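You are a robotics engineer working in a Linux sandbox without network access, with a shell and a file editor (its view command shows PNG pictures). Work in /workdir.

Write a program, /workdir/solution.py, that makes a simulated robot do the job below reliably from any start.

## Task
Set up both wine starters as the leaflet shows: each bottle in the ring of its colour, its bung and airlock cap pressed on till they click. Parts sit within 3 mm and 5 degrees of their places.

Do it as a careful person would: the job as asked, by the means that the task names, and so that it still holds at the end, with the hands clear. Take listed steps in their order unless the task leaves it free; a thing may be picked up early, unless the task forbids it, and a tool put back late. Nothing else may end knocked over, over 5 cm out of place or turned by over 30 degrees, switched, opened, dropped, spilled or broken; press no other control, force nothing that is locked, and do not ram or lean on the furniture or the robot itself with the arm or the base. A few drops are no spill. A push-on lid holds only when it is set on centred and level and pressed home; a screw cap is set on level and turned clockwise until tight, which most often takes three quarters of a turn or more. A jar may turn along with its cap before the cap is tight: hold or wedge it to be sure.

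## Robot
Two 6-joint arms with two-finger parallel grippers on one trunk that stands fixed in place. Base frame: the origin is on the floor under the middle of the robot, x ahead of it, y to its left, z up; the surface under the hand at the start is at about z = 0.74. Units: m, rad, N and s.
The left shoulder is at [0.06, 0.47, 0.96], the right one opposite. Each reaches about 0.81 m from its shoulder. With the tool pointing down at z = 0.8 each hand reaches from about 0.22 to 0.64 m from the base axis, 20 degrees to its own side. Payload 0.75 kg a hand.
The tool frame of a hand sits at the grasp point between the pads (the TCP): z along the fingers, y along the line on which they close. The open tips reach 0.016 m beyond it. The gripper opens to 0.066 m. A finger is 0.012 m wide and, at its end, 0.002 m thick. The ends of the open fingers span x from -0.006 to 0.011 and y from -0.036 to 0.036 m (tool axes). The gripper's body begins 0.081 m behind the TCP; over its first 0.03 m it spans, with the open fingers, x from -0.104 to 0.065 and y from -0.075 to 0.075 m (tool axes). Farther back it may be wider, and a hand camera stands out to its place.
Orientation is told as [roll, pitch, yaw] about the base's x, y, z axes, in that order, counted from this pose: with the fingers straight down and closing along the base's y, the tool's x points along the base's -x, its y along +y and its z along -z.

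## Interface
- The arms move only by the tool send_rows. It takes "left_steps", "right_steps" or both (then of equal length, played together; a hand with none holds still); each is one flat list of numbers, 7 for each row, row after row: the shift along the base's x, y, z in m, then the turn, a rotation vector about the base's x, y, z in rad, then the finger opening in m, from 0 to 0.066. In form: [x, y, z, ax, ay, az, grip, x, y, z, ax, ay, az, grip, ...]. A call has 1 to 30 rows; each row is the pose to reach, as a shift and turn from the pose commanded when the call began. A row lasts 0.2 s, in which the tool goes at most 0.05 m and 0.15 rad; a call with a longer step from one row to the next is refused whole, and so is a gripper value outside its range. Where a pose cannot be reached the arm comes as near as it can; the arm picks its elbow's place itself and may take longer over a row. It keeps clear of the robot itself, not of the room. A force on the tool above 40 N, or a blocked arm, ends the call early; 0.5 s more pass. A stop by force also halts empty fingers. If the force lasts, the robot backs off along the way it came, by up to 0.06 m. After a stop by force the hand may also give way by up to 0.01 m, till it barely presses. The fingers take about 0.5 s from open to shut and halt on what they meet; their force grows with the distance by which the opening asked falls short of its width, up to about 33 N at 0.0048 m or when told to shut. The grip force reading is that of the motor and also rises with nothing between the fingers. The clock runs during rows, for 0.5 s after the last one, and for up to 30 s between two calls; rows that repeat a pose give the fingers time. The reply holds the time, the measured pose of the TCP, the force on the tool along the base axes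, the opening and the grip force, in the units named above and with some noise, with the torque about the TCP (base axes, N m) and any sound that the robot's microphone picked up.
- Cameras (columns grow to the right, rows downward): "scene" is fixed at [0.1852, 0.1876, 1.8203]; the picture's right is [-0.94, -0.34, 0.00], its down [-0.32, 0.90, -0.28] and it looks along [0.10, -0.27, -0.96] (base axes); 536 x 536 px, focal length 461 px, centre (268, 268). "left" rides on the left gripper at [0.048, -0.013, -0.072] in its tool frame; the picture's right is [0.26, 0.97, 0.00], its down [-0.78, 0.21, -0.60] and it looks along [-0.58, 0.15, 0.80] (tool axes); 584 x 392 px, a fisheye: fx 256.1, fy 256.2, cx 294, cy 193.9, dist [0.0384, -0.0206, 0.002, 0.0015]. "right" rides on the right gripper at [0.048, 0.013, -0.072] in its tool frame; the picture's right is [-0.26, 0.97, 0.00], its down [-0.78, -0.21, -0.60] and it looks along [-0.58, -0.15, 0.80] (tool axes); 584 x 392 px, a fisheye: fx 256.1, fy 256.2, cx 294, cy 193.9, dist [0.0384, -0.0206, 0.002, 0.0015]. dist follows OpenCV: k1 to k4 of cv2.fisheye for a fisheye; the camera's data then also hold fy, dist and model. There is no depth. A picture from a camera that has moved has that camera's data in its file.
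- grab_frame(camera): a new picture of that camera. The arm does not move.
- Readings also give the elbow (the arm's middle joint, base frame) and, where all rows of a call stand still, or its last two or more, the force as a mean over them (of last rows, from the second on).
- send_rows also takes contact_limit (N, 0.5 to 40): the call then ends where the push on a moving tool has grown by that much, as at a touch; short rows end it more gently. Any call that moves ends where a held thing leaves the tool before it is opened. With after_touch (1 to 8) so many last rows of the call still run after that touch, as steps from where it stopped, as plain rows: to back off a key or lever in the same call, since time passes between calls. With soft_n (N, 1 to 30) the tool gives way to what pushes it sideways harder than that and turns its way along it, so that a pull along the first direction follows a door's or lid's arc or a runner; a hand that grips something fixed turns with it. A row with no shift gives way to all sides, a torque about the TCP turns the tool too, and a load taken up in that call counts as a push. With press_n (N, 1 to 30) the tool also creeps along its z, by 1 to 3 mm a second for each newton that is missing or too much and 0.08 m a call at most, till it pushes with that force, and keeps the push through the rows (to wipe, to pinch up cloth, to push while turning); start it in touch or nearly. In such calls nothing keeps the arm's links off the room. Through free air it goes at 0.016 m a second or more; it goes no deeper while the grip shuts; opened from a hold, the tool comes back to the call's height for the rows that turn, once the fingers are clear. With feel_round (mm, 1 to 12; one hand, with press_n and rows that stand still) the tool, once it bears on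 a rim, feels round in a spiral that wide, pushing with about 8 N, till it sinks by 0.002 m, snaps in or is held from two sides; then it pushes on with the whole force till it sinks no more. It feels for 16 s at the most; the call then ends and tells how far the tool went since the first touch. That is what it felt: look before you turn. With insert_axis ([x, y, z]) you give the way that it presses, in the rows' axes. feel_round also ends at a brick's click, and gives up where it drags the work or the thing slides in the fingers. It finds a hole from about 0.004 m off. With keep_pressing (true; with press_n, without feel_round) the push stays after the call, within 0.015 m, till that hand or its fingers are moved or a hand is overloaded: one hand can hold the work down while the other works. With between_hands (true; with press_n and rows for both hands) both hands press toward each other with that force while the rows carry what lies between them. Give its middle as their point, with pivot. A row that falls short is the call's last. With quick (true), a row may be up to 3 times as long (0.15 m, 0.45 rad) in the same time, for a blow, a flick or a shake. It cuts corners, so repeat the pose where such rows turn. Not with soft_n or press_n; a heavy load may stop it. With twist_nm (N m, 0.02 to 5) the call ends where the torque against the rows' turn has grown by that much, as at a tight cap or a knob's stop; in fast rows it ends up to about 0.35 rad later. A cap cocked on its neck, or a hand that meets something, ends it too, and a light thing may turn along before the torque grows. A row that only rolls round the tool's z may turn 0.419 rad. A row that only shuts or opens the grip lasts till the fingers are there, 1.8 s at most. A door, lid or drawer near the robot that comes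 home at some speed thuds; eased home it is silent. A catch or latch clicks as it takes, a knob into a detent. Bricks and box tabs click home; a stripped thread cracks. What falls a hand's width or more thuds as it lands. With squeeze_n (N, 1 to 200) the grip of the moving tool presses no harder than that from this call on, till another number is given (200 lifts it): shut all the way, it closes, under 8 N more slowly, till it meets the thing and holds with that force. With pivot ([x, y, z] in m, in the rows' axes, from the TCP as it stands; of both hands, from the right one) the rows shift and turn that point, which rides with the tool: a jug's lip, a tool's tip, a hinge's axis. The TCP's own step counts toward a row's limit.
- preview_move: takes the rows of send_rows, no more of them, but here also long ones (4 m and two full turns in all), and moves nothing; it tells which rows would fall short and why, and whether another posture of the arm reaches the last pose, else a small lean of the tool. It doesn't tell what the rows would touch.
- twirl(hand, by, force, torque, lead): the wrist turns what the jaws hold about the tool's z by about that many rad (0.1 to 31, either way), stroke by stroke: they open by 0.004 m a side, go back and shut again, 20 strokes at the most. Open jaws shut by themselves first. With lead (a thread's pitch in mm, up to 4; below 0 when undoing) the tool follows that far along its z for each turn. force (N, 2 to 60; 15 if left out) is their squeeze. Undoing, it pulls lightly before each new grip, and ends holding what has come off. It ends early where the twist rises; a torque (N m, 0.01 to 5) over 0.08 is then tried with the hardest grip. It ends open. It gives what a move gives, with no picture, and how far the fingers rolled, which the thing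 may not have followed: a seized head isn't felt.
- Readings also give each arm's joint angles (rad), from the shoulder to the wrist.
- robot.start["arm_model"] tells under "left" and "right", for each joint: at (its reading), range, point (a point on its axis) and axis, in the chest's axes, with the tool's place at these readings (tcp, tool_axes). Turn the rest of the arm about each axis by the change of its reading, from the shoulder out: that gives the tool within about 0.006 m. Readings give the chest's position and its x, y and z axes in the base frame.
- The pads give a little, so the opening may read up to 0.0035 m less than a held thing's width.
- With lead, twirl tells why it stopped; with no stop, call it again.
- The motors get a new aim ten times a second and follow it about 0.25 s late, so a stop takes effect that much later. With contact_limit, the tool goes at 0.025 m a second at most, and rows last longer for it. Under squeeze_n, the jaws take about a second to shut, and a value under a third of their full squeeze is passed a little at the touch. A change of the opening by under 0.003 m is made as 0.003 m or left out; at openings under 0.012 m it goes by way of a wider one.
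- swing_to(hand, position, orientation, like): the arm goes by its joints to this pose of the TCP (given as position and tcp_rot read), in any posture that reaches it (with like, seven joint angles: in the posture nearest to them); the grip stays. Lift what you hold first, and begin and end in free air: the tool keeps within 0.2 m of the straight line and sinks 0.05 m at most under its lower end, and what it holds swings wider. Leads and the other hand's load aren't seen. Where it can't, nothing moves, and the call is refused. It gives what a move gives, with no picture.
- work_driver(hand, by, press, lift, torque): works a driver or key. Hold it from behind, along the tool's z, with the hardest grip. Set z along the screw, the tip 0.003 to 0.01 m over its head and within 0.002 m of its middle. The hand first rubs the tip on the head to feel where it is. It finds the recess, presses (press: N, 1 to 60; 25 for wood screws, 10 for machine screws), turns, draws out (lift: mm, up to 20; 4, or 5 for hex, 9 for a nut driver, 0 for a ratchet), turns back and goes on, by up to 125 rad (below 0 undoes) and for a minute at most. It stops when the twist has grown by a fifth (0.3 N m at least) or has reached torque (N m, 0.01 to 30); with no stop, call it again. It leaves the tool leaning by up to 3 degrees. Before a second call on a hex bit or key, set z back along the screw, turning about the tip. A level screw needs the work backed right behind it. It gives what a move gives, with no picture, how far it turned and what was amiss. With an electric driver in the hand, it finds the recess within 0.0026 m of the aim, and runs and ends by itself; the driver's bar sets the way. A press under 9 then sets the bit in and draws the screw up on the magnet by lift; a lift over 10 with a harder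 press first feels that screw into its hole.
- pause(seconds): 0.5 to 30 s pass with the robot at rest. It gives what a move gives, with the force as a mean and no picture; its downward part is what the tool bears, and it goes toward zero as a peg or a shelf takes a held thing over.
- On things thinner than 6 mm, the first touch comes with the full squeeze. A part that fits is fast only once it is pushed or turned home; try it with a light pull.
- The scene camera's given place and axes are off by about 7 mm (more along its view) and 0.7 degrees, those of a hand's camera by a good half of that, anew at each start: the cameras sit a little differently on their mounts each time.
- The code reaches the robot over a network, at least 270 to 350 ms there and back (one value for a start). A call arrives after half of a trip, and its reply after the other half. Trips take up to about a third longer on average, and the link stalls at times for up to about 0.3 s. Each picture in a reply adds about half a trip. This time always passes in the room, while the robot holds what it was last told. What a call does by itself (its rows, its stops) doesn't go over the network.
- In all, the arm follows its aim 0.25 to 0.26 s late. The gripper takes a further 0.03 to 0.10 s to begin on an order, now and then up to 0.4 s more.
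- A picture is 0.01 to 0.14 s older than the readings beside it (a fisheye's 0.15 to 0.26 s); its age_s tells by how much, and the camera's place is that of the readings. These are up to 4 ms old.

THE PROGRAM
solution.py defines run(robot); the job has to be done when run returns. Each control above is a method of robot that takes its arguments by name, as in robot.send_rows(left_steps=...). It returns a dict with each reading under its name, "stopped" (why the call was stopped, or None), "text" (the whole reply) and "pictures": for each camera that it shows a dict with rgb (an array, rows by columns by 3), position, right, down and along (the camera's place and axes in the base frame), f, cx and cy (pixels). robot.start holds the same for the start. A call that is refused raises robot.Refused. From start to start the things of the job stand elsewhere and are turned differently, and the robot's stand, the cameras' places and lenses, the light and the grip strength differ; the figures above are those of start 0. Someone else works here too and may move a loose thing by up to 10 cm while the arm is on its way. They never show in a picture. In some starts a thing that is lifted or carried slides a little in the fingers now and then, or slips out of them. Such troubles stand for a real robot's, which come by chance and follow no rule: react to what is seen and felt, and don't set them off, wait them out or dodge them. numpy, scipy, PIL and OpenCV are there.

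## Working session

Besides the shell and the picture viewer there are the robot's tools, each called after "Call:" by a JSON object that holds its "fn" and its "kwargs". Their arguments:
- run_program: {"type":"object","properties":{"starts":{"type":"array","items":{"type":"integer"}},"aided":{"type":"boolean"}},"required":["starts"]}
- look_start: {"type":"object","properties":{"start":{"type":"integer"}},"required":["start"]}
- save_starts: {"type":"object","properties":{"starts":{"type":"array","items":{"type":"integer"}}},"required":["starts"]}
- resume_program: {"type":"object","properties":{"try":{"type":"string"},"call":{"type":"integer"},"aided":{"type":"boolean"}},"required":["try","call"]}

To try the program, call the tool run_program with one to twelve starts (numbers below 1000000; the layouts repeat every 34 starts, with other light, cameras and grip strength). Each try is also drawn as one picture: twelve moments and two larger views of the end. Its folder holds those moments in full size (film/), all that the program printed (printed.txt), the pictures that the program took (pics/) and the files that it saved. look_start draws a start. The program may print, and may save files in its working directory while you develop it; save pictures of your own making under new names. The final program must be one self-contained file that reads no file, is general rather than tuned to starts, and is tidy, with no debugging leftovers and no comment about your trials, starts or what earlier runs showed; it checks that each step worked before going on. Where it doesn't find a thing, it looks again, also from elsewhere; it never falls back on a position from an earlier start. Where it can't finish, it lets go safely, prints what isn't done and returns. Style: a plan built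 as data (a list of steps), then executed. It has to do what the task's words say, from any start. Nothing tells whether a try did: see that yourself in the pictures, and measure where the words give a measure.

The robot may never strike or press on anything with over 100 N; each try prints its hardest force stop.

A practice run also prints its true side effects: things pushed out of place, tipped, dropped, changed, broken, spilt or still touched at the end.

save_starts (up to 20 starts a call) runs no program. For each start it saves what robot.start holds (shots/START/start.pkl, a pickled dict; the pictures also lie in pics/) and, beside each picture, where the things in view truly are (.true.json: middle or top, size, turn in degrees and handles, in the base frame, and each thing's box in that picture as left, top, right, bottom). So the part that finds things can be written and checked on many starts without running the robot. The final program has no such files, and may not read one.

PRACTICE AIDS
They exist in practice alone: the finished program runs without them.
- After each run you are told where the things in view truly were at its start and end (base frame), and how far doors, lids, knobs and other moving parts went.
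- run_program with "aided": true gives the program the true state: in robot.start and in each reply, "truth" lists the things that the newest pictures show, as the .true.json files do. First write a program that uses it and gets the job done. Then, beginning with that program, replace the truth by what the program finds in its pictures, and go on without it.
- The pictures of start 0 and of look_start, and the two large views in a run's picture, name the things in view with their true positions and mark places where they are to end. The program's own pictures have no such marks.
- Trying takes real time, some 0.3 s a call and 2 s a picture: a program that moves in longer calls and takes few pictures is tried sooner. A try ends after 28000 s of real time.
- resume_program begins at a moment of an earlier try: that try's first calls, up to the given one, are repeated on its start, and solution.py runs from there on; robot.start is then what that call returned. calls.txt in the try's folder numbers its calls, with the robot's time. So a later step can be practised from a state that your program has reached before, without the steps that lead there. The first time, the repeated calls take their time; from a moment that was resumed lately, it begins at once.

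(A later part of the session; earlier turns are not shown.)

```bash
cd /workdir && wc -l src/*.py && cat src/60_skills.py
```

```text
  119 src/00_head.py
  177 src/10_shapes.py
  254 src/20_arm.py
  184 src/30_sight.py
  283 src/40_survey.py
  194 src/45_world.py
  232 src/50_space.py
  520 src/60_skills.py
   51 src/70_plan.py
 2014 total
# ---------------------------------------------------------------- seating a part

HARDEST = 35  # the force reading at which pressing ends
GENTLY = 6  # the rows for a step that may end in a touch; a jolt would shift the bell


def in_hand(tool, swing):
    """The freedom of a part between the pads: it may slide along them and swing about the grip."""
    return freedom([2.5 * MM, 0.7 * MM, 2.5 * MM], [1 * DEG, swing, 1 * DEG], tool @ PAD, tool.R)


def carrying(arm, planned, target):
    """The pose near a planned one in which the tool has its part at a target."""
    part = planned @ arm.held.pose
    return Pose(target.p, turn_onto(part.axis, target.axis) @ part.R) @ arm.held.pose.inverse()


class Lowering:
    """A hand lowers its part to a target on the table."""

    def __init__(self, hold, target):
        self.arm, self.planned, self.target = hold.arm, hold.tool, target
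        self.robot, self.name = self.arm.robot, self.arm.held.name
        self.fitting, self.clicks = FITTINGS[self.name], self.robot.clicks

    @property
    def foot(self):
        return self.arm.held.pose.p

    def position(self):
        """Where the part's foot is, counted from its target."""
        return self.arm.pose() @ self.foot - self.target.p

    def goal(self, height):
        """The tool pose that has the part's foot at a height."""
        return carrying(self.arm, self.planned, self.target.shifted(height * UP))

    def press(self, end, limit):
        """Go down toward a height, pushing harder at each stall, till a click or a limit of force."""
        arm, bias = self.arm, self.arm.bias
        force, height = 0, self.position()[2]
        while force <= limit and self.robot.clicks == self.clicks and norm(arm.force) < HARDEST:
            arm.payload = self.fitting.weight - force
            arm.step(self.goal(max(height - 4 * MM, end)), self.foot, GENTLY)
            force += 3 * (self.position()[2] > height - 1 * MM)
            height = min(height, self.position()[2])
        arm.bias = bias


class Seating(Lowering):
    """One hand puts its part on a seat while the other hand's camera watches from the side."""

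    def __init__(self, hold, stack, world):
        super().__init__(hold, None)
        self.seat, self.world = top_of(stack), world
        self.column = stack[1:] or stack[:1]  # the things that stand as one under the part
        self.doubt = np.eye(3) * (5 * MM) ** 2  # the covariance of the seat's place, counted from the hand
        self.offset = Pose(np.zeros(3))  # what the watching camera's reckoned pose is off by

    def position(self):
        """Where the part's foot is in the frame of the seat."""
        return self.seat.pose.inverse() @ (self.arm.pose() @ self.foot)

    def goal(self, height):
        return carrying(self.arm, self.planned, self.seat.pose @ Pose(height * UP))

    def across(self, view):
        """Two directions across a view's line of sight to the seat."""
        return turn_onto(UP, self.seat.pose @ (self.seat.height * UP) - view.pose.p)[:, :2]

    def crosswise(self, view):
        """Those shifts of the seat that a view can tell, and the doubt that it leaves."""
        across = self.across(view)
        shifts = self.doubt @ across @ np.linalg.inv(np.linalg.cholesky(across.T @ self.doubt @ across)).T
        return shifting(shifts), self.doubt - shifts @ shifts.T + np.eye(3) * (1.2 * MM) ** 2

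    def sight_column(self, view, others):
        """Move the column to where a view shows it, if it does so."""
        shifts, doubt = self.crosswise(view)
        shift = search(self.column, shifts, [view], others)
        move(self.column, shift)
        if max(showing(thing, [view], others) for thing in self.column) > 0.8:
            self.doubt = doubt
        else:
            move(self.column, -shift)

    def measure(self, spread, looseness=1.0):
        """Fit the part, the column and the watching camera, which may be off by a spread,
        to a picture from each hand. The looseness is the part's share of its freedom in the grip."""
        views = own, side = self.robot.look(self.arm, self.robot.other(self.arm))
        tool, seat, column, reckoned = self.arm.pose(), self.seat, self.column, side.pose
        side.pose = reckoned @ self.offset
        part, loose = self.arm.carried, looseness * in_hand(tool, self.fitting.swing)
        others = [*self.world.things, part]
        move([part], search([part], loose, [own], inertia=0.12))
        self.sight_column(own, others)
        move([side], -search(column, freedom([1.3 * spread] * 3), [side], others))
        shifts, self.doubt = self.crosswise(side)
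        move([side, *column], -search([part], shifts, [side], others))
        sway = [shifting(1.5 * MM * self.across(view)) for view in views if outlines(column, [view], others)]
        fit([([part], 0.4 * loose), (column, np.hstack([*sway, on_seat(seat, 0, 0.4 * DEG)])),
             ([side], freedom([spread] * 3, [0.3 * DEG] * 3, part.middle))], views, others)
        if min(showing(part, views, others), showing(part, [side], others), showing(seat, [side], others)) < 0.5:
            raise Miss(f"the {self.name} and the {seat.name} do not show as they should")
        self.offset, self.arm.held.pose = reckoned.inverse() @ side.pose, tool.inverse() @ part.pose

    def enter(self):
        """Bring the foot past the rim; where it lands on the rim, lift it and aim again."""
        arm, rim, play = self.arm, self.fitting.rim, self.fitting.play
        self.measure(5 * MM)
        arm.glide(self.goal(rim + 13 * MM), 0.25)
        self.measure(2 * MM)
        for _ in range(3):
            arm.settle(self.goal(rim + 4 * MM), self.foot, 1.5 * play)
            self.measure(1.5 * MM)
            arm.settle(self.goal(rim + 3 * MM), self.foot, play)
            bias = arm.bias
            if self.sink():
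                return
            arm.bias = bias
            arm.glide(self.goal(rim + 7 * MM), 0.2)
        raise Miss(f"the {self.name} does not go into the {self.seat.name}")

    def sink(self):
        """Go down in small steps and tell whether the foot got past the rim without stalling on it."""
        rim, stalls = self.fitting.rim, 0
        for _ in range(8):
            height = self.position()[2]
            if height < rim - 3 * MM or stalls == 3:
                break
            self.arm.step(self.goal(min(height, rim + 3 * MM) - 3.5 * MM), self.foot, GENTLY)
            stalls += height - 0.8 * MM < self.position()[2] < rim + 1.5 * MM
        return self.position()[2] < rim - 3 * MM

    def release(self):
        """The tool pose from which a part is dropped, with the fingertips just over the rim."""
        fitting, gripped = self.fitting, (self.arm.held.pose.inverse() @ PAD)[2]
        return self.goal(fitting.home + fitting.drop + fitting.grip - gripped)

    def finish(self):
        """Press the part home, or bring its top over the middle of the place that it drops onto."""
        fitting, held = self.fitting, self.arm.held
        if fitting.drop:
            self.arm.glide(self.release().shifted(3 * MM * UP), 0.15)
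            self.measure(1 * MM, 0.2)
            self.arm.settle(self.release(), held.pose @ (held.height * UP), fitting.play, 12)
        else:
            if fitting.clicks:
                self.arm.grip(0)
            self.press(fitting.home, fitting.force)

    def retreat(self):
        """Lift the part clear of the seat again."""
        arm, fitting = self.arm, self.fitting
        arm.payload = fitting.weight
        arm.glide(arm.pose().shifted(max(fitting.home + fitting.drop + LIFT - self.position()[2], 0) * UP), 0.25)

    def inspect(self, part):
        """Whether a part that was let go shows at home on its seat."""
        views = own, side = self.robot.look(self.arm, self.robot.other(self.arm))
        side.pose, part.pose = side.pose @ self.offset, home_pose(self.name, self.seat)
        others, shifts = self.world.things, freedom([2 * MM] * 3)
        for view in views:
            move([view], -search([*self.column, part], shifts, [view], others))
        fit([([part], on_seat(part, 1.5 * MM, 2 * DEG)), (self.column, on_seat(self.seat, 1.5 * MM, 0.4 * DEG)),
             ([own], freedom([2 * MM] * 3, [0.3 * DEG] * 3, part.middle))], views, others)
        return showing(part, views, others) > 0.6 and at_home(part, self.seat)


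# ---------------------------------------------------------------- skills

# Stations of the left hand as x, y, z, twist and pitch; those of the right hand are mirrored.
PARK = (0.26, 0.47, 1.1, 0, 0)
TOUR = ((0.22, 0.31, 1.06, 1.0, -0.12), (0.20, -0.05, 1.06, 0.95, 0.22), (0.37, 0.24, 1.06, 0.6, 0.08),
        (0.45, 0.20, 1.06, 1.05, -0.28), (0.48, 0.19, 1.06, -0.26, 0.02), (0.41, 0.28, 1.06, -0.8, -0.38),
        (0.49, 0.40, 1.06, -1.2, -0.37))
AWKWARD = 3.5  # the cost from which a part is rather set down and taken anew


def station(arm, x, y, z, twist, pitch):
    side = np.sign(arm.shoulder[1])
    place = np.array([x, side * y, z])
    return arm.solve(Pose(place, tool_axes(arm.heading(place) + side * twist, pitch)))


class Worker:
    """The robot's skills. Each checks its outcome and raises Trouble if that is amiss."""

    def __init__(self, controls):
        self.robot, self.world = Robot(controls), World()
        self.arms, self.random = self.robot.arms, np.random.default_rng(0)
        self.variety = 0.0  # how much looks and holds differ from the usual ones, up to 1

    def whim(self):
        return self.variety * self.random.uniform(0, 1.5)

    def travel(self, arm, goal):
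        if goal is None:
            raise Trouble(f"the {arm.side} arm does not reach")
        if np.abs(goal - arm.q).max() > 0.03:
            for leg in route(arm, goal, [*self.world.obstacles(), Limb(self.robot.other(arm))]):
                arm.follow(leg, 0.6 if arm.held else 1.0)

    def park(self, arm):
        self.travel(arm, station(arm, *PARK))

    def rise(self):
        """Lift both hands from any posture by the shoulder, then swing them aside."""
        for arm in self.arms:
            path = [arm.q]
            while arm.pose(path[-1]).p[2] < 1.06 and len(path) < 90:
                path.append(path[-1] + [0, -0.02, 0, 0, 0.02 * (path[-1][4] < 2), 0])
            arm.follow(path)
        for arm in sorted(self.arms, key=lambda arm: norm(arm.pose().p - arm.pose(station(arm, *PARK)).p)):
            arm.swing(station(arm, *PARK))

    def withdraw(self):
        """Empty both hands safely and take them clear of the table."""
        for arm in sorted(self.arms, key=lambda arm: arm.held is not None):
            arm.payload = arm.held and FITTINGS[arm.held.name].weight or 0.0
            if arm.held:
                self.put_away(arm)
            elif clearances(arm, [arm.q], arm.gap, self.world.things)[0] < ROOM:
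                self.back_off(arm)
            try:
                self.park(arm)
            except Trouble:
                if not any(each.held for each in self.arms):
                    self.rise()

    def tour(self, variety):
        """Pictures of the table from both hands, from stations that vary by so much."""
        views = []
        for arm in self.arms:
            arm.grip(OPEN)
            for values in (*TOUR, PARK):
                change = variety * self.random.uniform(-1, 1, 5) * [0.03, 0.04, 0, 0.3, 0.1] * (values != PARK)
                q = station(arm, *(values + change))
                if q is not None:
                    arm.follow(np.linspace(arm.q, q, 20)[1:])
                    views += self.robot.look(arm)
        return views

    def survey(self):
        """Take stock with empty hands; look again from elsewhere if something is missing."""
        first = self.world.board is None
        self.rise() if first else self.withdraw()
        views = self.tour(self.variety)
        if first:
            calibrate(self.arms, views)
        world = self.world.take_stock(views)
        if any(map(world.missing, FITTINGS)):
            world = self.world.take_stock(views + self.tour(1))
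        self.world = world

    def find_again(self, arm, part, spread):
        """Correct the pose of a loose part by a look from close by; returns that view."""
        views, motions = self.robot.look(arm), np.hstack([on_table(part, spread), freedom([0, 0, spread / 2])])
        if locate(part, motions, views, self.world.things) < 0.75:
            raise Trouble(f"the {part.name} is not where it was")
        return views[0]

    def grips(self, arm):
        return abs(arm.gap - FITTINGS[arm.held.name].width) < 6 * MM

    def finds_in_hand(self, arm):
        """Whether the part shows in the hand. Notes how it sits there, for it may have slid or swung."""
        name, views = arm.held.name, self.robot.look(arm)
        if not self.grips(arm):
            return False
        tool = arm.pose()
        usual, room = tool @ arm.held.pose, Thing(name, None).height - (arm.held.pose.inverse() @ PAD)[2]
        others = [usual.shifted(-slide * usual.axis).turned(turn(swing * tool.R[:, 1]), tool @ PAD)
                  for swing in (0, 15 * DEG, -15 * DEG) for slide in np.arange(0, room + 5 * MM, 8 * MM)]
        shown, part = identify(name, [usual], lambda _: in_hand(tool, FITTINGS[name].swing), views, ())
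        if shown < 1.1:
            better, moved = identify(name, others, lambda _: 2.5 * in_hand(tool, 4 * DEG), views, ())
            shown, part = (better, moved) if better > shown + 0.2 or shown < 0.8 else (shown, part)
        if shown > 0.8:
            arm.held.pose = tool.inverse() @ part.pose
        return shown > 0.8

    def check_hold(self, arm):
        if not self.finds_in_hand(arm):
            raise Trouble(f"the {arm.held.name} is not in the hand as it should be")

    def reach_for(self, hold, part):
        """Bring the open hand before a part and tell whether that lies the way round it was thought to."""
        arm = hold.arm
        self.park(self.robot.other(arm))
        self.travel(arm, arm.solve(backed(hold.tool)))
        arm.grip(hold.opening)
        grasp = part.pose.inverse() @ hold.tool
        self.find_again(arm, part, 6 * MM)
        arm.glide(backed(part.pose @ grasp, BACK_OFF / 2), 0.3)
        if wrong_way_round(part, self.find_again(arm, part, 3 * MM)):
            part.pose = part.end_for_end()
            self.back_off(arm)
            return False
        hold.tool = part.pose @ grasp
        return True

    def grasp(self, hold, part, squeeze):
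        """Close in on the part before the hand, look once more and take hold of it."""
        arm, grasp = hold.arm, part.pose.inverse() @ hold.tool
        arm.glide(backed(hold.tool, 4 * MM), 0.3)
        self.find_again(arm, part, 2 * MM)
        arm.settle(part.pose @ grasp, PAD, FITTINGS[part.name].play)
        for force in sorted({LIGHT_GRIP, squeeze}):
            arm.grip(0, force)
        held = arm.pose().inverse() @ part.pose
        arm.held = Thing(part.name, held.shifted([0, -(held @ ((grasp @ PAD)[2] * UP))[1], 0]))
        self.world.loose.remove(part)
        self.check_hold(arm)

    def pick(self, hold, part):
        arm, fitting = hold.arm, FITTINGS[part.name]
        self.grasp(hold, part, fitting.squeeze)
        arm.payload, self.robot.clicks = fitting.weight, 0
        arm.glide(arm.pose().shifted(LIFT * UP), 0.25)
        self.check_hold(arm)

    def stand_up(self, hold, bottle):
        """Raise a lying bottle by its neck in a light grip, so that it swings upright, and set it down."""
        arm, fitting = hold.arm, FITTINGS[bottle.name]
        self.grasp(hold, bottle, 16)
        path = raised(arm, arm.q, TABLE + fitting.grip + LIFT)
        if path is None:
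            raise Trouble(f"the {bottle.name} cannot be raised")
        arm.payload = fitting.weight
        arm.follow(path, 0.25)
        arm.grip(0, fitting.squeeze)
        tool = arm.pose()
        lying, hinge = tool @ arm.held.pose, tool.R[:, 1]
        hanging = unit(UP - hinge[2] * hinge) + 0.15 * lying.axis
        arm.held.pose = tool.inverse() @ lying.turned(turn_onto(lying.axis, hanging), tool @ PAD)
        self.put_away(arm)

    def back_off(self, arm):
        """Draw the hand back along its fingers, as far as the arm allows."""
        paths = (arm.line(arm.pose(), backed(arm.pose(), share * BACK_OFF)) for share in (1, 0.6, 0.3))
        arm.follow(next(filter(None, paths), [arm.q]), 0.3)

    def let_go(self, arm):
        """Open the hand and draw it back; returns the part where it was left."""
        part = arm.carried
        if arm.payload:
            arm.bear(0)
        arm.held = None
        self.world.loose.append(part)
        arm.grip(opening_for(part.name))
        self.back_off(arm)
        return part

    def set_down(self, hold, target):
        """Lower the held part till the table bears it, and let go."""
        arm, lowering = hold.arm, Lowering(hold, target)
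        self.travel(arm, arm.solve(lowering.goal(LIFT)))
        arm.glide(lowering.goal(7 * MM), 0.25)
        arm.settle(lowering.goal(4 * MM), lowering.foot, 1 * MM)
        lowering.press(-4 * MM, 0 if not lowering.fitting.weight else 3)
        self.let_go(arm)

    def put_away(self, arm):
        """Empty a hand: let go of what is borne already, set anything else down on a free place."""
        self.finds_in_hand(arm)
        part = arm.carried
        borne = (part.pose @ part.surface)[:, 2].min() < TABLE + 8 * MM
        if borne or not self.grips(arm) or any(entered(part, stack) for stack in self.world.stacks.values()):
            self.let_go(arm)
            return
        places = sorted(self.world.free_places(), key=lambda place: norm(place - part.pose.p))
        for target in itertools.chain(map(Pose, places), *(resting_poses(part.name, place) for place in places[:20])):
            hold = best_hold(arm, part.name, target, arm.held.pose.inverse(), self.world.obstacles(), self.whim)
            if hold:
                self.set_down(hold, target)
                return
        raise Trouble(f"there is no place for the {part.name}")

    def watch(self, hold, seat, tried=()):
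        """Bring the free hand to where it sees the top of a seat across the other hand's view.
        Returns its line of sight, which differs from those tried before."""
        arm, helper, furniture = hold.arm, self.robot.other(hold.arm), self.world.furniture
        point = seat.pose @ ((seat.height + (30 if arm.held.name in BANDS else 5) * MM) * UP)
        tools = (hold.tool, hold.tool.shifted(LIFT * UP), backed(hold.tool))
        busy = Limb(arm, arm.q, *(q for q in map(arm.solve, tools) if q is not None))
        hiding = [thing for thing in self.world.things if norm(level(thing.pose.p - point)) > 0.02]
        looks = looks_across(helper, point, point - (hold.tool @ arm.mount).p, furniture, tried)
        self.travel(helper, outlook(helper, point, looks, [*self.world.obstacles(), busy], hiding + furniture, self.whim))
        return point - (helper.pose() @ helper.mount).p

    def peek(self, airlock):
        """Look down into an airlock and tell whether a bell hides its red floor."""
        mouth = airlock.pose @ (airlock.height * UP)
        arm, seen = min(self.arms, key=lambda arm: norm(arm.shoulder - mouth)), replace(airlock)
        self.park(self.robot.other(arm))
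        self.travel(arm, outlook(arm, mouth, looks_down(arm, mouth), self.world.obstacles(), (), self.whim))
        arm.grip(OPEN)
        view, = self.robot.look(arm)
        if locate(seen, freedom([3 * MM] * 3), [view], ()) < 0.8:
            raise Trouble("the airlock does not show from above")
        return bell_shows(seen, view)

    def seat(self, arm, stack, tried=()):
        """Put the held part on top of a stack; after a miss, try again and watch from elsewhere."""
        name, seat = arm.held.name, top_of(stack)
        target = home_pose(name, seat).shifted(FITTINGS[name].drop * UP)
        obstacles = self.world.obstacles(*stack[-2:])
        hold = best_hold(arm, name, target, arm.held.pose.inverse(), obstacles, self.whim, 0.03)
        if hold is None:
            raise Trouble(f"the {name} cannot be seated as it is held")
        self.travel(arm, arm.solve(hold.tool.shifted(LIFT * UP)))
        sight = self.watch(hold, seat, tried)
        self.check_hold(arm)
        seating = Seating(hold, stack, self.world)
        try:
            seating.enter()
            seating.finish()
            pressed = FITTINGS[name].force and not self.robot.clicks
            if pressed and not (self.finds_in_hand(arm) and entered(arm.carried, stack)):
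                raise Miss(f"the {name} has moved in the hand and not gone in")
        except Miss:
            seating.retreat()
            if len(tried) == 2:
                raise
            self.seat(arm, stack, (*tried, sight))
        else:
            self.conclude(seating, stack)

    def reseat(self, part, stack):
        """Take a part that rests in its seat once more and press it home."""
        obstacles = self.world.obstacles(part, *stack[-2:])
        choice = best_move(self.arms, part, part.pose, (obstacles, obstacles), True, self.whim)
        if choice is None:
            raise Trouble(f"the {part.name} cannot be reached")
        if self.reach_for(choice.pick, part):
            self.grasp(choice.pick, part, FITTINGS[part.name].squeeze)
            self.watch(choice.pick, top_of(stack))
            seating = Seating(choice.pick, stack, self.world)
            seating.measure(3 * MM)
            seating.finish()
            self.conclude(seating, stack)

    def conclude(self, seating, stack):
        """Let go of a part in its seat and check that it stays at home."""
        part, seat = self.let_go(seating.arm), seating.seat
        if not (self.peek(seat) if part.name == "bell" else seating.inspect(part)):
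            raise Trouble(f"the {part.name} does not sit right on the {seat.name}")
        if not self.is_fast(part):
            raise Trouble(f"the {part.name} has not clicked")
        self.accept(part, stack)
        self.park(self.robot.other(seating.arm))

    def is_fast(self, part):
        """Whether a click was heard since a part was picked up, if it is one that needs it."""
        return self.robot.clicks > 0 or not FITTINGS[part.name].clicks

    def accept(self, part, stack):
        part.pose, self.robot.clicks = home_pose(part.name, top_of(stack)), 0
        self.world.loose = [thing for thing in self.world.loose if thing is not part]
        stack.append(part)

    def choose(self, name, stack):
        """The move that takes a loose part to a stack or, failing a good one, nearer to it."""
        target = home_pose(name, top_of(stack)).shifted(FITTINGS[name].drop * UP)
        side = np.sign(2 * stack[0].pose.p[1] - sum(each[0].pose.p[1] for each in self.world.stacks.values()))
        parts = sorted((part for part in self.world.loose if part.name == name), key=lambda part: -side * part.pose.p[1])
        options = []
        for rank, part in enumerate(parts):
            obstacles = self.world.obstacles(part), self.world.obstacles(part, *stack[-2:])
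            fallen = name in BANDS and part.lies
            direct = best_move(self.arms, part, None if fallen else target, obstacles, not fallen, self.whim)
            options += [(direct.cost + 2 * rank, direct)] if direct else []
            if fallen or min((cost for cost, _ in options), default=np.inf) < AWKWARD:
                break
            options += [(cost + 2 * rank, first) for cost, first in itertools.islice(self.relays(part, target, obstacles), 10)]
        if not options:
            raise Trouble(f"no {name} is in sight and in reach")
        return min(options, key=lambda option: option[0])[1]

    def relays(self, part, target, obstacles):
        """Moves that set a part down where it can be taken on to a target, with the cost of both.
        It is set upright if one grip can do that, and else laid on its side."""
        def remoteness(place):
            return max(norm(place - arm.shoulder) for arm in self.arms)

        places = sorted(self.world.free_places(), key=remoteness)[:24]
        upright = [Pose(place) for place in places if part.pose.axis[2] > -0.5]
        lying = [pose for place in places for pose in resting_poses(part.name, place, 45 * DEG)[2:] if part.pose.axis[2] < 0.85]
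        for pose in upright + lying:
            first = best_move(self.arms, part, pose, obstacles[:1] * 2, False, self.whim)
            second = first and best_move(self.arms, Thing(part.name, pose), target, obstacles, True, self.whim)
            if second:
                yield first.cost + second.cost + AWKWARD, first

    def carry_out(self, move, stack):
        if move.target is None:
            self.stand_up(move.pick, move.part)
            return
        self.pick(move.pick, move.part)
        if move.seats:
            self.seat(move.pick.arm, stack)
        else:
            self.set_down(move.place, move.target)

    def advance(self, name, stack):
        """Do the next thing that brings a part of that name onto a stack."""
        part = next((part for part in self.world.loose if entered(part, stack)), None)
        if name == "bell" and self.variety and self.peek(top_of(stack)):
            part = part or Thing(name, home_pose(name, top_of(stack)))
        if part and at_home(part, top_of(stack)) and self.is_fast(part):
            self.accept(part, stack)
        elif part:
            self.reseat(part, stack)
        else:
            choice = self.choose(name, stack)
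            if self.reach_for(choice.pick, choice.part):
                self.carry_out(choice, stack)
```

```bash
cd /workdir && cat src/00_head.py src/45_world.py src/70_plan.py
```

```text
"""Set up two wine starters: bottle, bung, airlock, bell and cap in each ring of the board.

The hand cameras survey the table and calibrate the arms. Each part is then found by fitting its
outline, gripped, aligned over its seat while the other hand watches, put in and checked.
Lengths are in metres and angles in radians; poses are in the base frame unless said otherwise.
"""
import itertools
from collections import Counter
from dataclasses import dataclass, field, replace

import cv2
import numpy as np
from scipy import ndimage
from scipy.optimize import least_squares
from scipy.spatial.distance import cdist
from scipy.spatial.transform import Rotation

MM = 0.001
DEG = np.pi / 180
UP = np.array([0.0, 0.0, 1.0])
TABLE, BOARD_TOP = 0.74, 0.754


class Trouble(Exception):
    """A step went wrong in a way that calls for a new look and another try."""


class Overload(Trouble):
    """The robot ended a move because of the force that it read."""


class Miss(Trouble):
    """A part was not brought into its seat; watching from another side may help."""


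# ---------------------------------------------------------------- geometry

def norm(v):
    return np.linalg.norm(v, axis=-1)


def unit(v):
    v = np.asarray(v, float)
    return v / (norm(v)[..., None] + 1e-12)


def turn(rotvec):
    return Rotation.from_rotvec(rotvec).as_matrix()


def rotvec(matrix):
    return Rotation.from_matrix(matrix).as_rotvec()


def about_z(angle):
    c, s = np.cos(angle), np.sin(angle)
    return np.array([[c, -s, 0], [s, c, 0], [0, 0, 1]])


def about_y(angle):
    c, s = np.cos(angle), np.sin(angle)
    return np.array([[c, 0, s], [0, 1, 0], [-s, 0, c]])


def angle_between(a, b):
    return np.arctan2(norm(np.cross(a, b)), np.dot(a, b))


def turn_onto(a, b):
    """The smallest rotation that takes direction a to direction b."""
    side = np.cross(a, b)
    if norm(side) < 1e-9:
        side = np.cross(a, [0.6, 0.8, 0.1])
    return turn(unit(side) * angle_between(a, b))


def bearing(v):
    return np.arctan2(v[1], v[0])


def level(v):
    """The horizontal part of a vector."""
    return v * np.array([1.0, 1.0, 0.0])


def grid(*axes):
    """All combinations of the values, one per row."""
    return np.stack(np.meshgrid(*axes, indexing="ij"), -1).reshape(-1, len(axes))


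@dataclass(frozen=True, eq=False)
class Pose:
    """A position and a rotation; the @ operator chains poses or carries points."""
    p: np.ndarray
    R: np.ndarray = field(default_factory=lambda: np.eye(3))

    def __matmul__(self, other):
        if isinstance(other, Pose):
            return Pose(self.p + self.R @ other.p, self.R @ other.R)
        return np.asarray(other) @ self.R.T + self.p

    @property
    def axis(self):
        return self.R[:, 2]

    def inverse(self):
        return Pose(-self.R.T @ self.p, self.R.T)

    def shifted(self, shift):
        return Pose(self.p + shift, self.R)

    def turned(self, rotation, pivot):
        return Pose(pivot + rotation @ (self.p - pivot), rotation @ self.R)

    def nudged(self, change):
        """Shifted by the first three numbers and turned by the last three, in its own axes."""
        return self @ Pose(np.asarray(change[:3]), turn(change[3:]))


# ---------------------------------------------------------------- what stands where

@dataclass(frozen=True)
class Fitting:
    """How a part is held and seated. Heights are of its foot over the foot of the thing below."""
    count: int
    grip: float  # the height on the part at which the pads take it
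    width: float  # its width there
    rim: float  # where it meets the rim of its seat
    home: float  # where it ends
    play: float  # how near to the middle it is brought before it is put in
    force: float  # the hardest push that it gets
    squeeze: float = LIGHT_GRIP  # the grip in which it is carried
    pitch: float = 35  # the best angle between the fingers and its axis, in degrees
    lower: float = 0.0  # how far down slanting fingers take it, so that their camera sees the seat
    swing: float = 4 * DEG  # by how much it is apt to turn in the grip
    clicks: bool = False
    drop: float = 0.0  # how far above home it is let go
    weight: float = 0.0
    slack: float = 3.5 * MM  # how far from home it may appear to be


BOTTLE = Fitting(1, 138 * MM, 39 * MM, 18 * MM, 0.0, 1.0 * MM, 6, squeeze=FULL_GRIP, pitch=18, weight=4.8, slack=5 * MM)
FITTINGS = {
    "plum bottle": BOTTLE,
    "apple bottle": BOTTLE,
    "bung": Fitting(2, 26 * MM, 36 * MM, 158 * MM, 142 * MM, 0.8 * MM, 34, clicks=True),
    "airlock": Fitting(2, 56 * MM, 34 * MM, 29 * MM, 5 * MM, 0.7 * MM, 6, pitch=30, lower=13 * MM),
    "bell": Fitting(2, 27 * MM, 22 * MM, 78 * MM, 35 * MM, 0.5 * MM, 0, swing=0.4 * DEG, drop=27 * MM),
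    "cap": Fitting(2, 10 * MM, 43 * MM, 78 * MM, 69 * MM, 0.6 * MM, 34, squeeze=FULL_GRIP, clicks=True),
}
BORES = {"bell": 8.4, "cap": 17.8}  # the radius of the open end, in millimetres
PLATFORM = Block(Pose(np.array([-0.13, 0, 0])), box_faces(0.6, 1.3, 0.85))


def home_pose(name, seat):
    return seat.pose @ Pose(FITTINGS[name].home * UP)


def top_of(stack):
    """The thing in a stack that takes the next part."""
    return next(thing for thing in reversed(stack) if thing.name != "bell")


def next_for(stack):
    """The name of the part that a stack needs next, or None."""
    bottle = next(name for name, colour in BANDS.items() if stack[0].name.startswith(colour))
    return (bottle, "bung", "airlock", "bell", "cap", None)[len(stack) - 1]


def at_home(part, seat):
    proper = Thing(part.name, home_pose(part.name, seat))
    near = norm(part.middle - proper.middle) < FITTINGS[part.name].slack
    return near and angle_between(part.pose.axis, proper.pose.axis) < 4 * DEG


def entered(part, stack):
    """Whether a part is the one that a stack needs and has its foot in the seat."""
    foot = top_of(stack).pose.inverse() @ part.pose.p
    return part.name == next_for(stack) and norm(level(foot)) < 5 * MM and foot[2] < FITTINGS[part.name].rim - 2 * MM


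def colours_round(thing, view, radii, heights, angles):
    """The colours at points of a thing, given in millimetres, by radius, height and angle."""
    radius, height, angle = grid(radii, heights, angles).T
    points = thing.pose @ (MM * np.column_stack([radius * np.cos(angle), radius * np.sin(angle), height]))
    return view.colours(view.project(points)[None]).reshape(len(radii), len(heights), len(angles), 3)


def bell_shows(airlock, view):
    """Whether a view from above has the white top of a bell round the tube, not the reddish floor."""
    bell = Thing("bell", home_pose("bell", airlock))

    def redness(*radii):
        red, green, blue = colours_round(bell, view, radii, [bell.height / MM], np.arange(36) * 10 * DEG).T
        return np.median((red - green) / (red + green + blue))

    return redness(6, 7, 8, 9) - redness(1, 2) / 2 < 0.01


def wrong_way_round(part, view):
    """Whether a bell or a cap, whose outline is alike at both ends, is end for end to its pose.
    The open end has a dark inside, and the side has a groove near the closed end."""
    if part.name not in BORES:
        return False
    bore, height = BORES[part.name], part.height / MM
    eye = unit(part.pose.inverse() @ view.pose.p - part.height / 2 * UP)
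    near_side, far_side = bearing(eye) + np.arange(-40, 41, 5) * DEG, bearing(eye) + np.arange(70, 291, 10) * DEG

    def groove(heights):
        light = colours_round(part, view, [part.radius / MM], heights, near_side)[0].mean((1, 2))
        return np.max(np.minimum(light[:-8], light[8:]) - light[4:-4])

    *inside, rim = colours_round(part, view, (bore - 1.6, bore - 4, bore + 1.3), [height * (eye[2] > 0)], far_side).sum(-1)
    hollow = max(0.86 - np.median(np.min(inside, axis=0) / rim), -0.04) * (abs(eye[2]) > 0.25)
    from_end = np.arange(0.5, 6, 0.3)
    return groove(from_end) - groove(height - from_end) + 0.7 * hollow * np.sign(eye[2]) > 0


def on_seat(thing, spread, tilt):
    """The freedom of a thing in a ring or on another part."""
    return freedom([spread] * 3, [tilt, tilt, 0], thing.middle)


class World:
    """The loose parts, the obstacles, and each ring with the parts that are seated on it."""

    def __init__(self):
        self.stacks = {colour: [] for colour in BANDS.values()}
        self.loose, self.board, self.furniture, self.bare = [], None, [], None

    @property
    def things(self):
        return [thing for stack in self.stacks.values() for thing in stack] + self.loose

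    def obstacles(self, *excepted):
        everything = (*self.things, PLATFORM, self.board, *self.furniture)
        return [each for each in everything if each is not None and each not in excepted]

    def missing(self, name):
        return FITTINGS[name].count - sum(thing.name == name for thing in self.things)

    def take_stock(self, views):
        """Find everything anew. What was seated stays so while it is seen in its place."""
        table, fresh = TableMap(views), World()
        fresh.furniture, fresh.bare = find_furniture(table), over_disc(table.layer("table", 0), 0.04)
        rings = [ring for colour in self.stacks for ring in fresh.find(colour + " ring", 1, table, views, 0.55)]
        if len(rings) < 2 or abs(norm(rings[0].pose.p - rings[1].pose.p) - 0.14) > 0.012:
            raise Trouble("the board is not to be seen")
        first, second = (ring.pose.p for ring in rings)
        board = Pose(np.r_[(first + second)[:2] / 2, TABLE], about_z(bearing(second - first)))
        fresh.board = Block(board, box_faces(0.27, 0.12, BOARD_TOP - TABLE))
        for ring, (colour, stack) in zip(rings, self.stacks.items()):
            fresh.stacks[colour] = standing(ring, len(stack), views)
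        for name in FITTINGS:
            fresh.loose += fresh.find(name, fresh.missing(name), table, views)
        for stack in fresh.stacks.values():
            fresh.look_on_top(stack, views)
        return fresh

    def find(self, name, count, table, views, least=1):
        """Up to so many things of a name, those that show best."""
        found = []
        for poses in candidates(name, table) if count else ():
            place = level(Thing(name, poses[0]).middle) + TABLE * UP
            on_board = self.board is None or self.board.distance(place + 7 * MM * UP) < 0
            rise = on_board * (BOARD_TOP - TABLE) * UP
            place, poses = place + rise, [pose.shifted(rise) for pose in poses]
            near = nearest_views(place, views, self.furniture)
            certain = [thing for shown, thing in found if shown > CERTAIN]
            free = all(other.distance(place + [3 * MM * UP, 30 * MM * UP]).min() > 6 * MM
                       for other in (*self.things, *self.furniture, *certain))
            if len(certain) < count and free and len(near) > 1:
                shown, thing = identify(name, poses, lambda thing: on_table(thing, 5 * MM), near, self.things)
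                rivals = [pair for pair in found if norm(pair[1].middle - thing.middle) < 2 * thing.radius]
                if shown > max([least, *(other for other, _ in rivals)]):
                    found = [pair for pair in found if pair not in rivals] + [(shown, thing)]
        return [thing for _, thing in sorted(found, key=lambda pair: -pair[0])[:count]]

    def look_on_top(self, stack, views):
        """Look for a missing part on the stack that needs it, where it may have come to rest."""
        name, seat = next_for(stack), top_of(stack)
        if name and self.missing(name):
            fitting = FITTINGS[name]
            poses = [seat.pose @ Pose(height * UP) for height in (fitting.home + fitting.drop, fitting.rim)]
            near = nearest_views(poses[0].p, views, count=7)
            shown, part = identify(name, poses, lambda part: on_seat(part, 3 * MM, 4 * DEG), near, self.things)
            if shown > 1:
                self.loose.append(part)

    def free_places(self):
        """Places on the bare table with room round them."""
        places = grid(MAP_X[::10], MAP_Y[::10], [TABLE])
        free = (self.bare[::10, ::10].ravel() > 0.6) & (np.abs(places[:, 0] - 0.42) < 0.19)
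        for other in self.obstacles():
            free &= other.distance(places + 0.01 * UP) > 0.055
        return places[free]


def standing(ring, length, views):
    """The stack of a length on a ring, less those parts at its top that the views do not show."""
    stack = [ring]
    while len(stack) < length:
        stack.append(Thing(next_for(stack), home_pose(next_for(stack), top_of(stack))))
    column, top = stack[1:], top_of(stack)
    if column:
        near, motions = nearest_views(top.middle, views, count=7), on_seat(column[0], 2 * MM, 0.4 * DEG)
        move(column, search(column, motions, near, stack))
        fit([(column, motions)], near, stack)
        if showing(top, near, stack) < 0.6:
            return standing(ring, stack.index(top), views)
    return stack


# ---------------------------------------------------------------- the plan

@dataclass(frozen=True)
class Step:
    """A part that is to be seated on what stands in the ring of a colour."""
    part: str
    ring: str

    def done(self, world):
        return any(thing.name == self.part for thing in world.stacks[self.ring])

    def __str__(self):
        return f"{self.part} at the {self.ring} ring"


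PLAN = [
    Step("plum bottle", "purple"), Step("apple bottle", "yellow"),
    Step("bung", "purple"), Step("bung", "yellow"),
    Step("airlock", "purple"), Step("airlock", "yellow"),
    Step("bell", "purple"), Step("bell", "yellow"),
    Step("cap", "purple"), Step("cap", "yellow"),
]
TRIES = 12  # for each step


def run(controls):
    worker, tries, sure = Worker(controls), Counter(), False

    def undone():
        return [step for step in PLAN if not step.done(worker.world)]

    while undone() and tries[undone()[0]] < TRIES:
        step = undone()[0]
        worker.variety = min(tries[step] / 3, 1)
        tries[step] += 1
        try:
            if not sure:
                worker.survey()
                sure = True
            if step == undone()[0]:
                worker.advance(step.part, worker.world.stacks[step.ring])
        except (Trouble, controls.Refused) as trouble:
            print(f"Trouble with the {step}: {trouble}")
            sure = False
    for _ in range(3):
        try:
            worker.withdraw()
            break
        except (Trouble, controls.Refused) as trouble:
            print(f"Trouble in clearing the hands: {trouble}")
    print("Not done: " + "; ".join(map(str, undone())) if undone() else "Both wine starters are set up.")
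```

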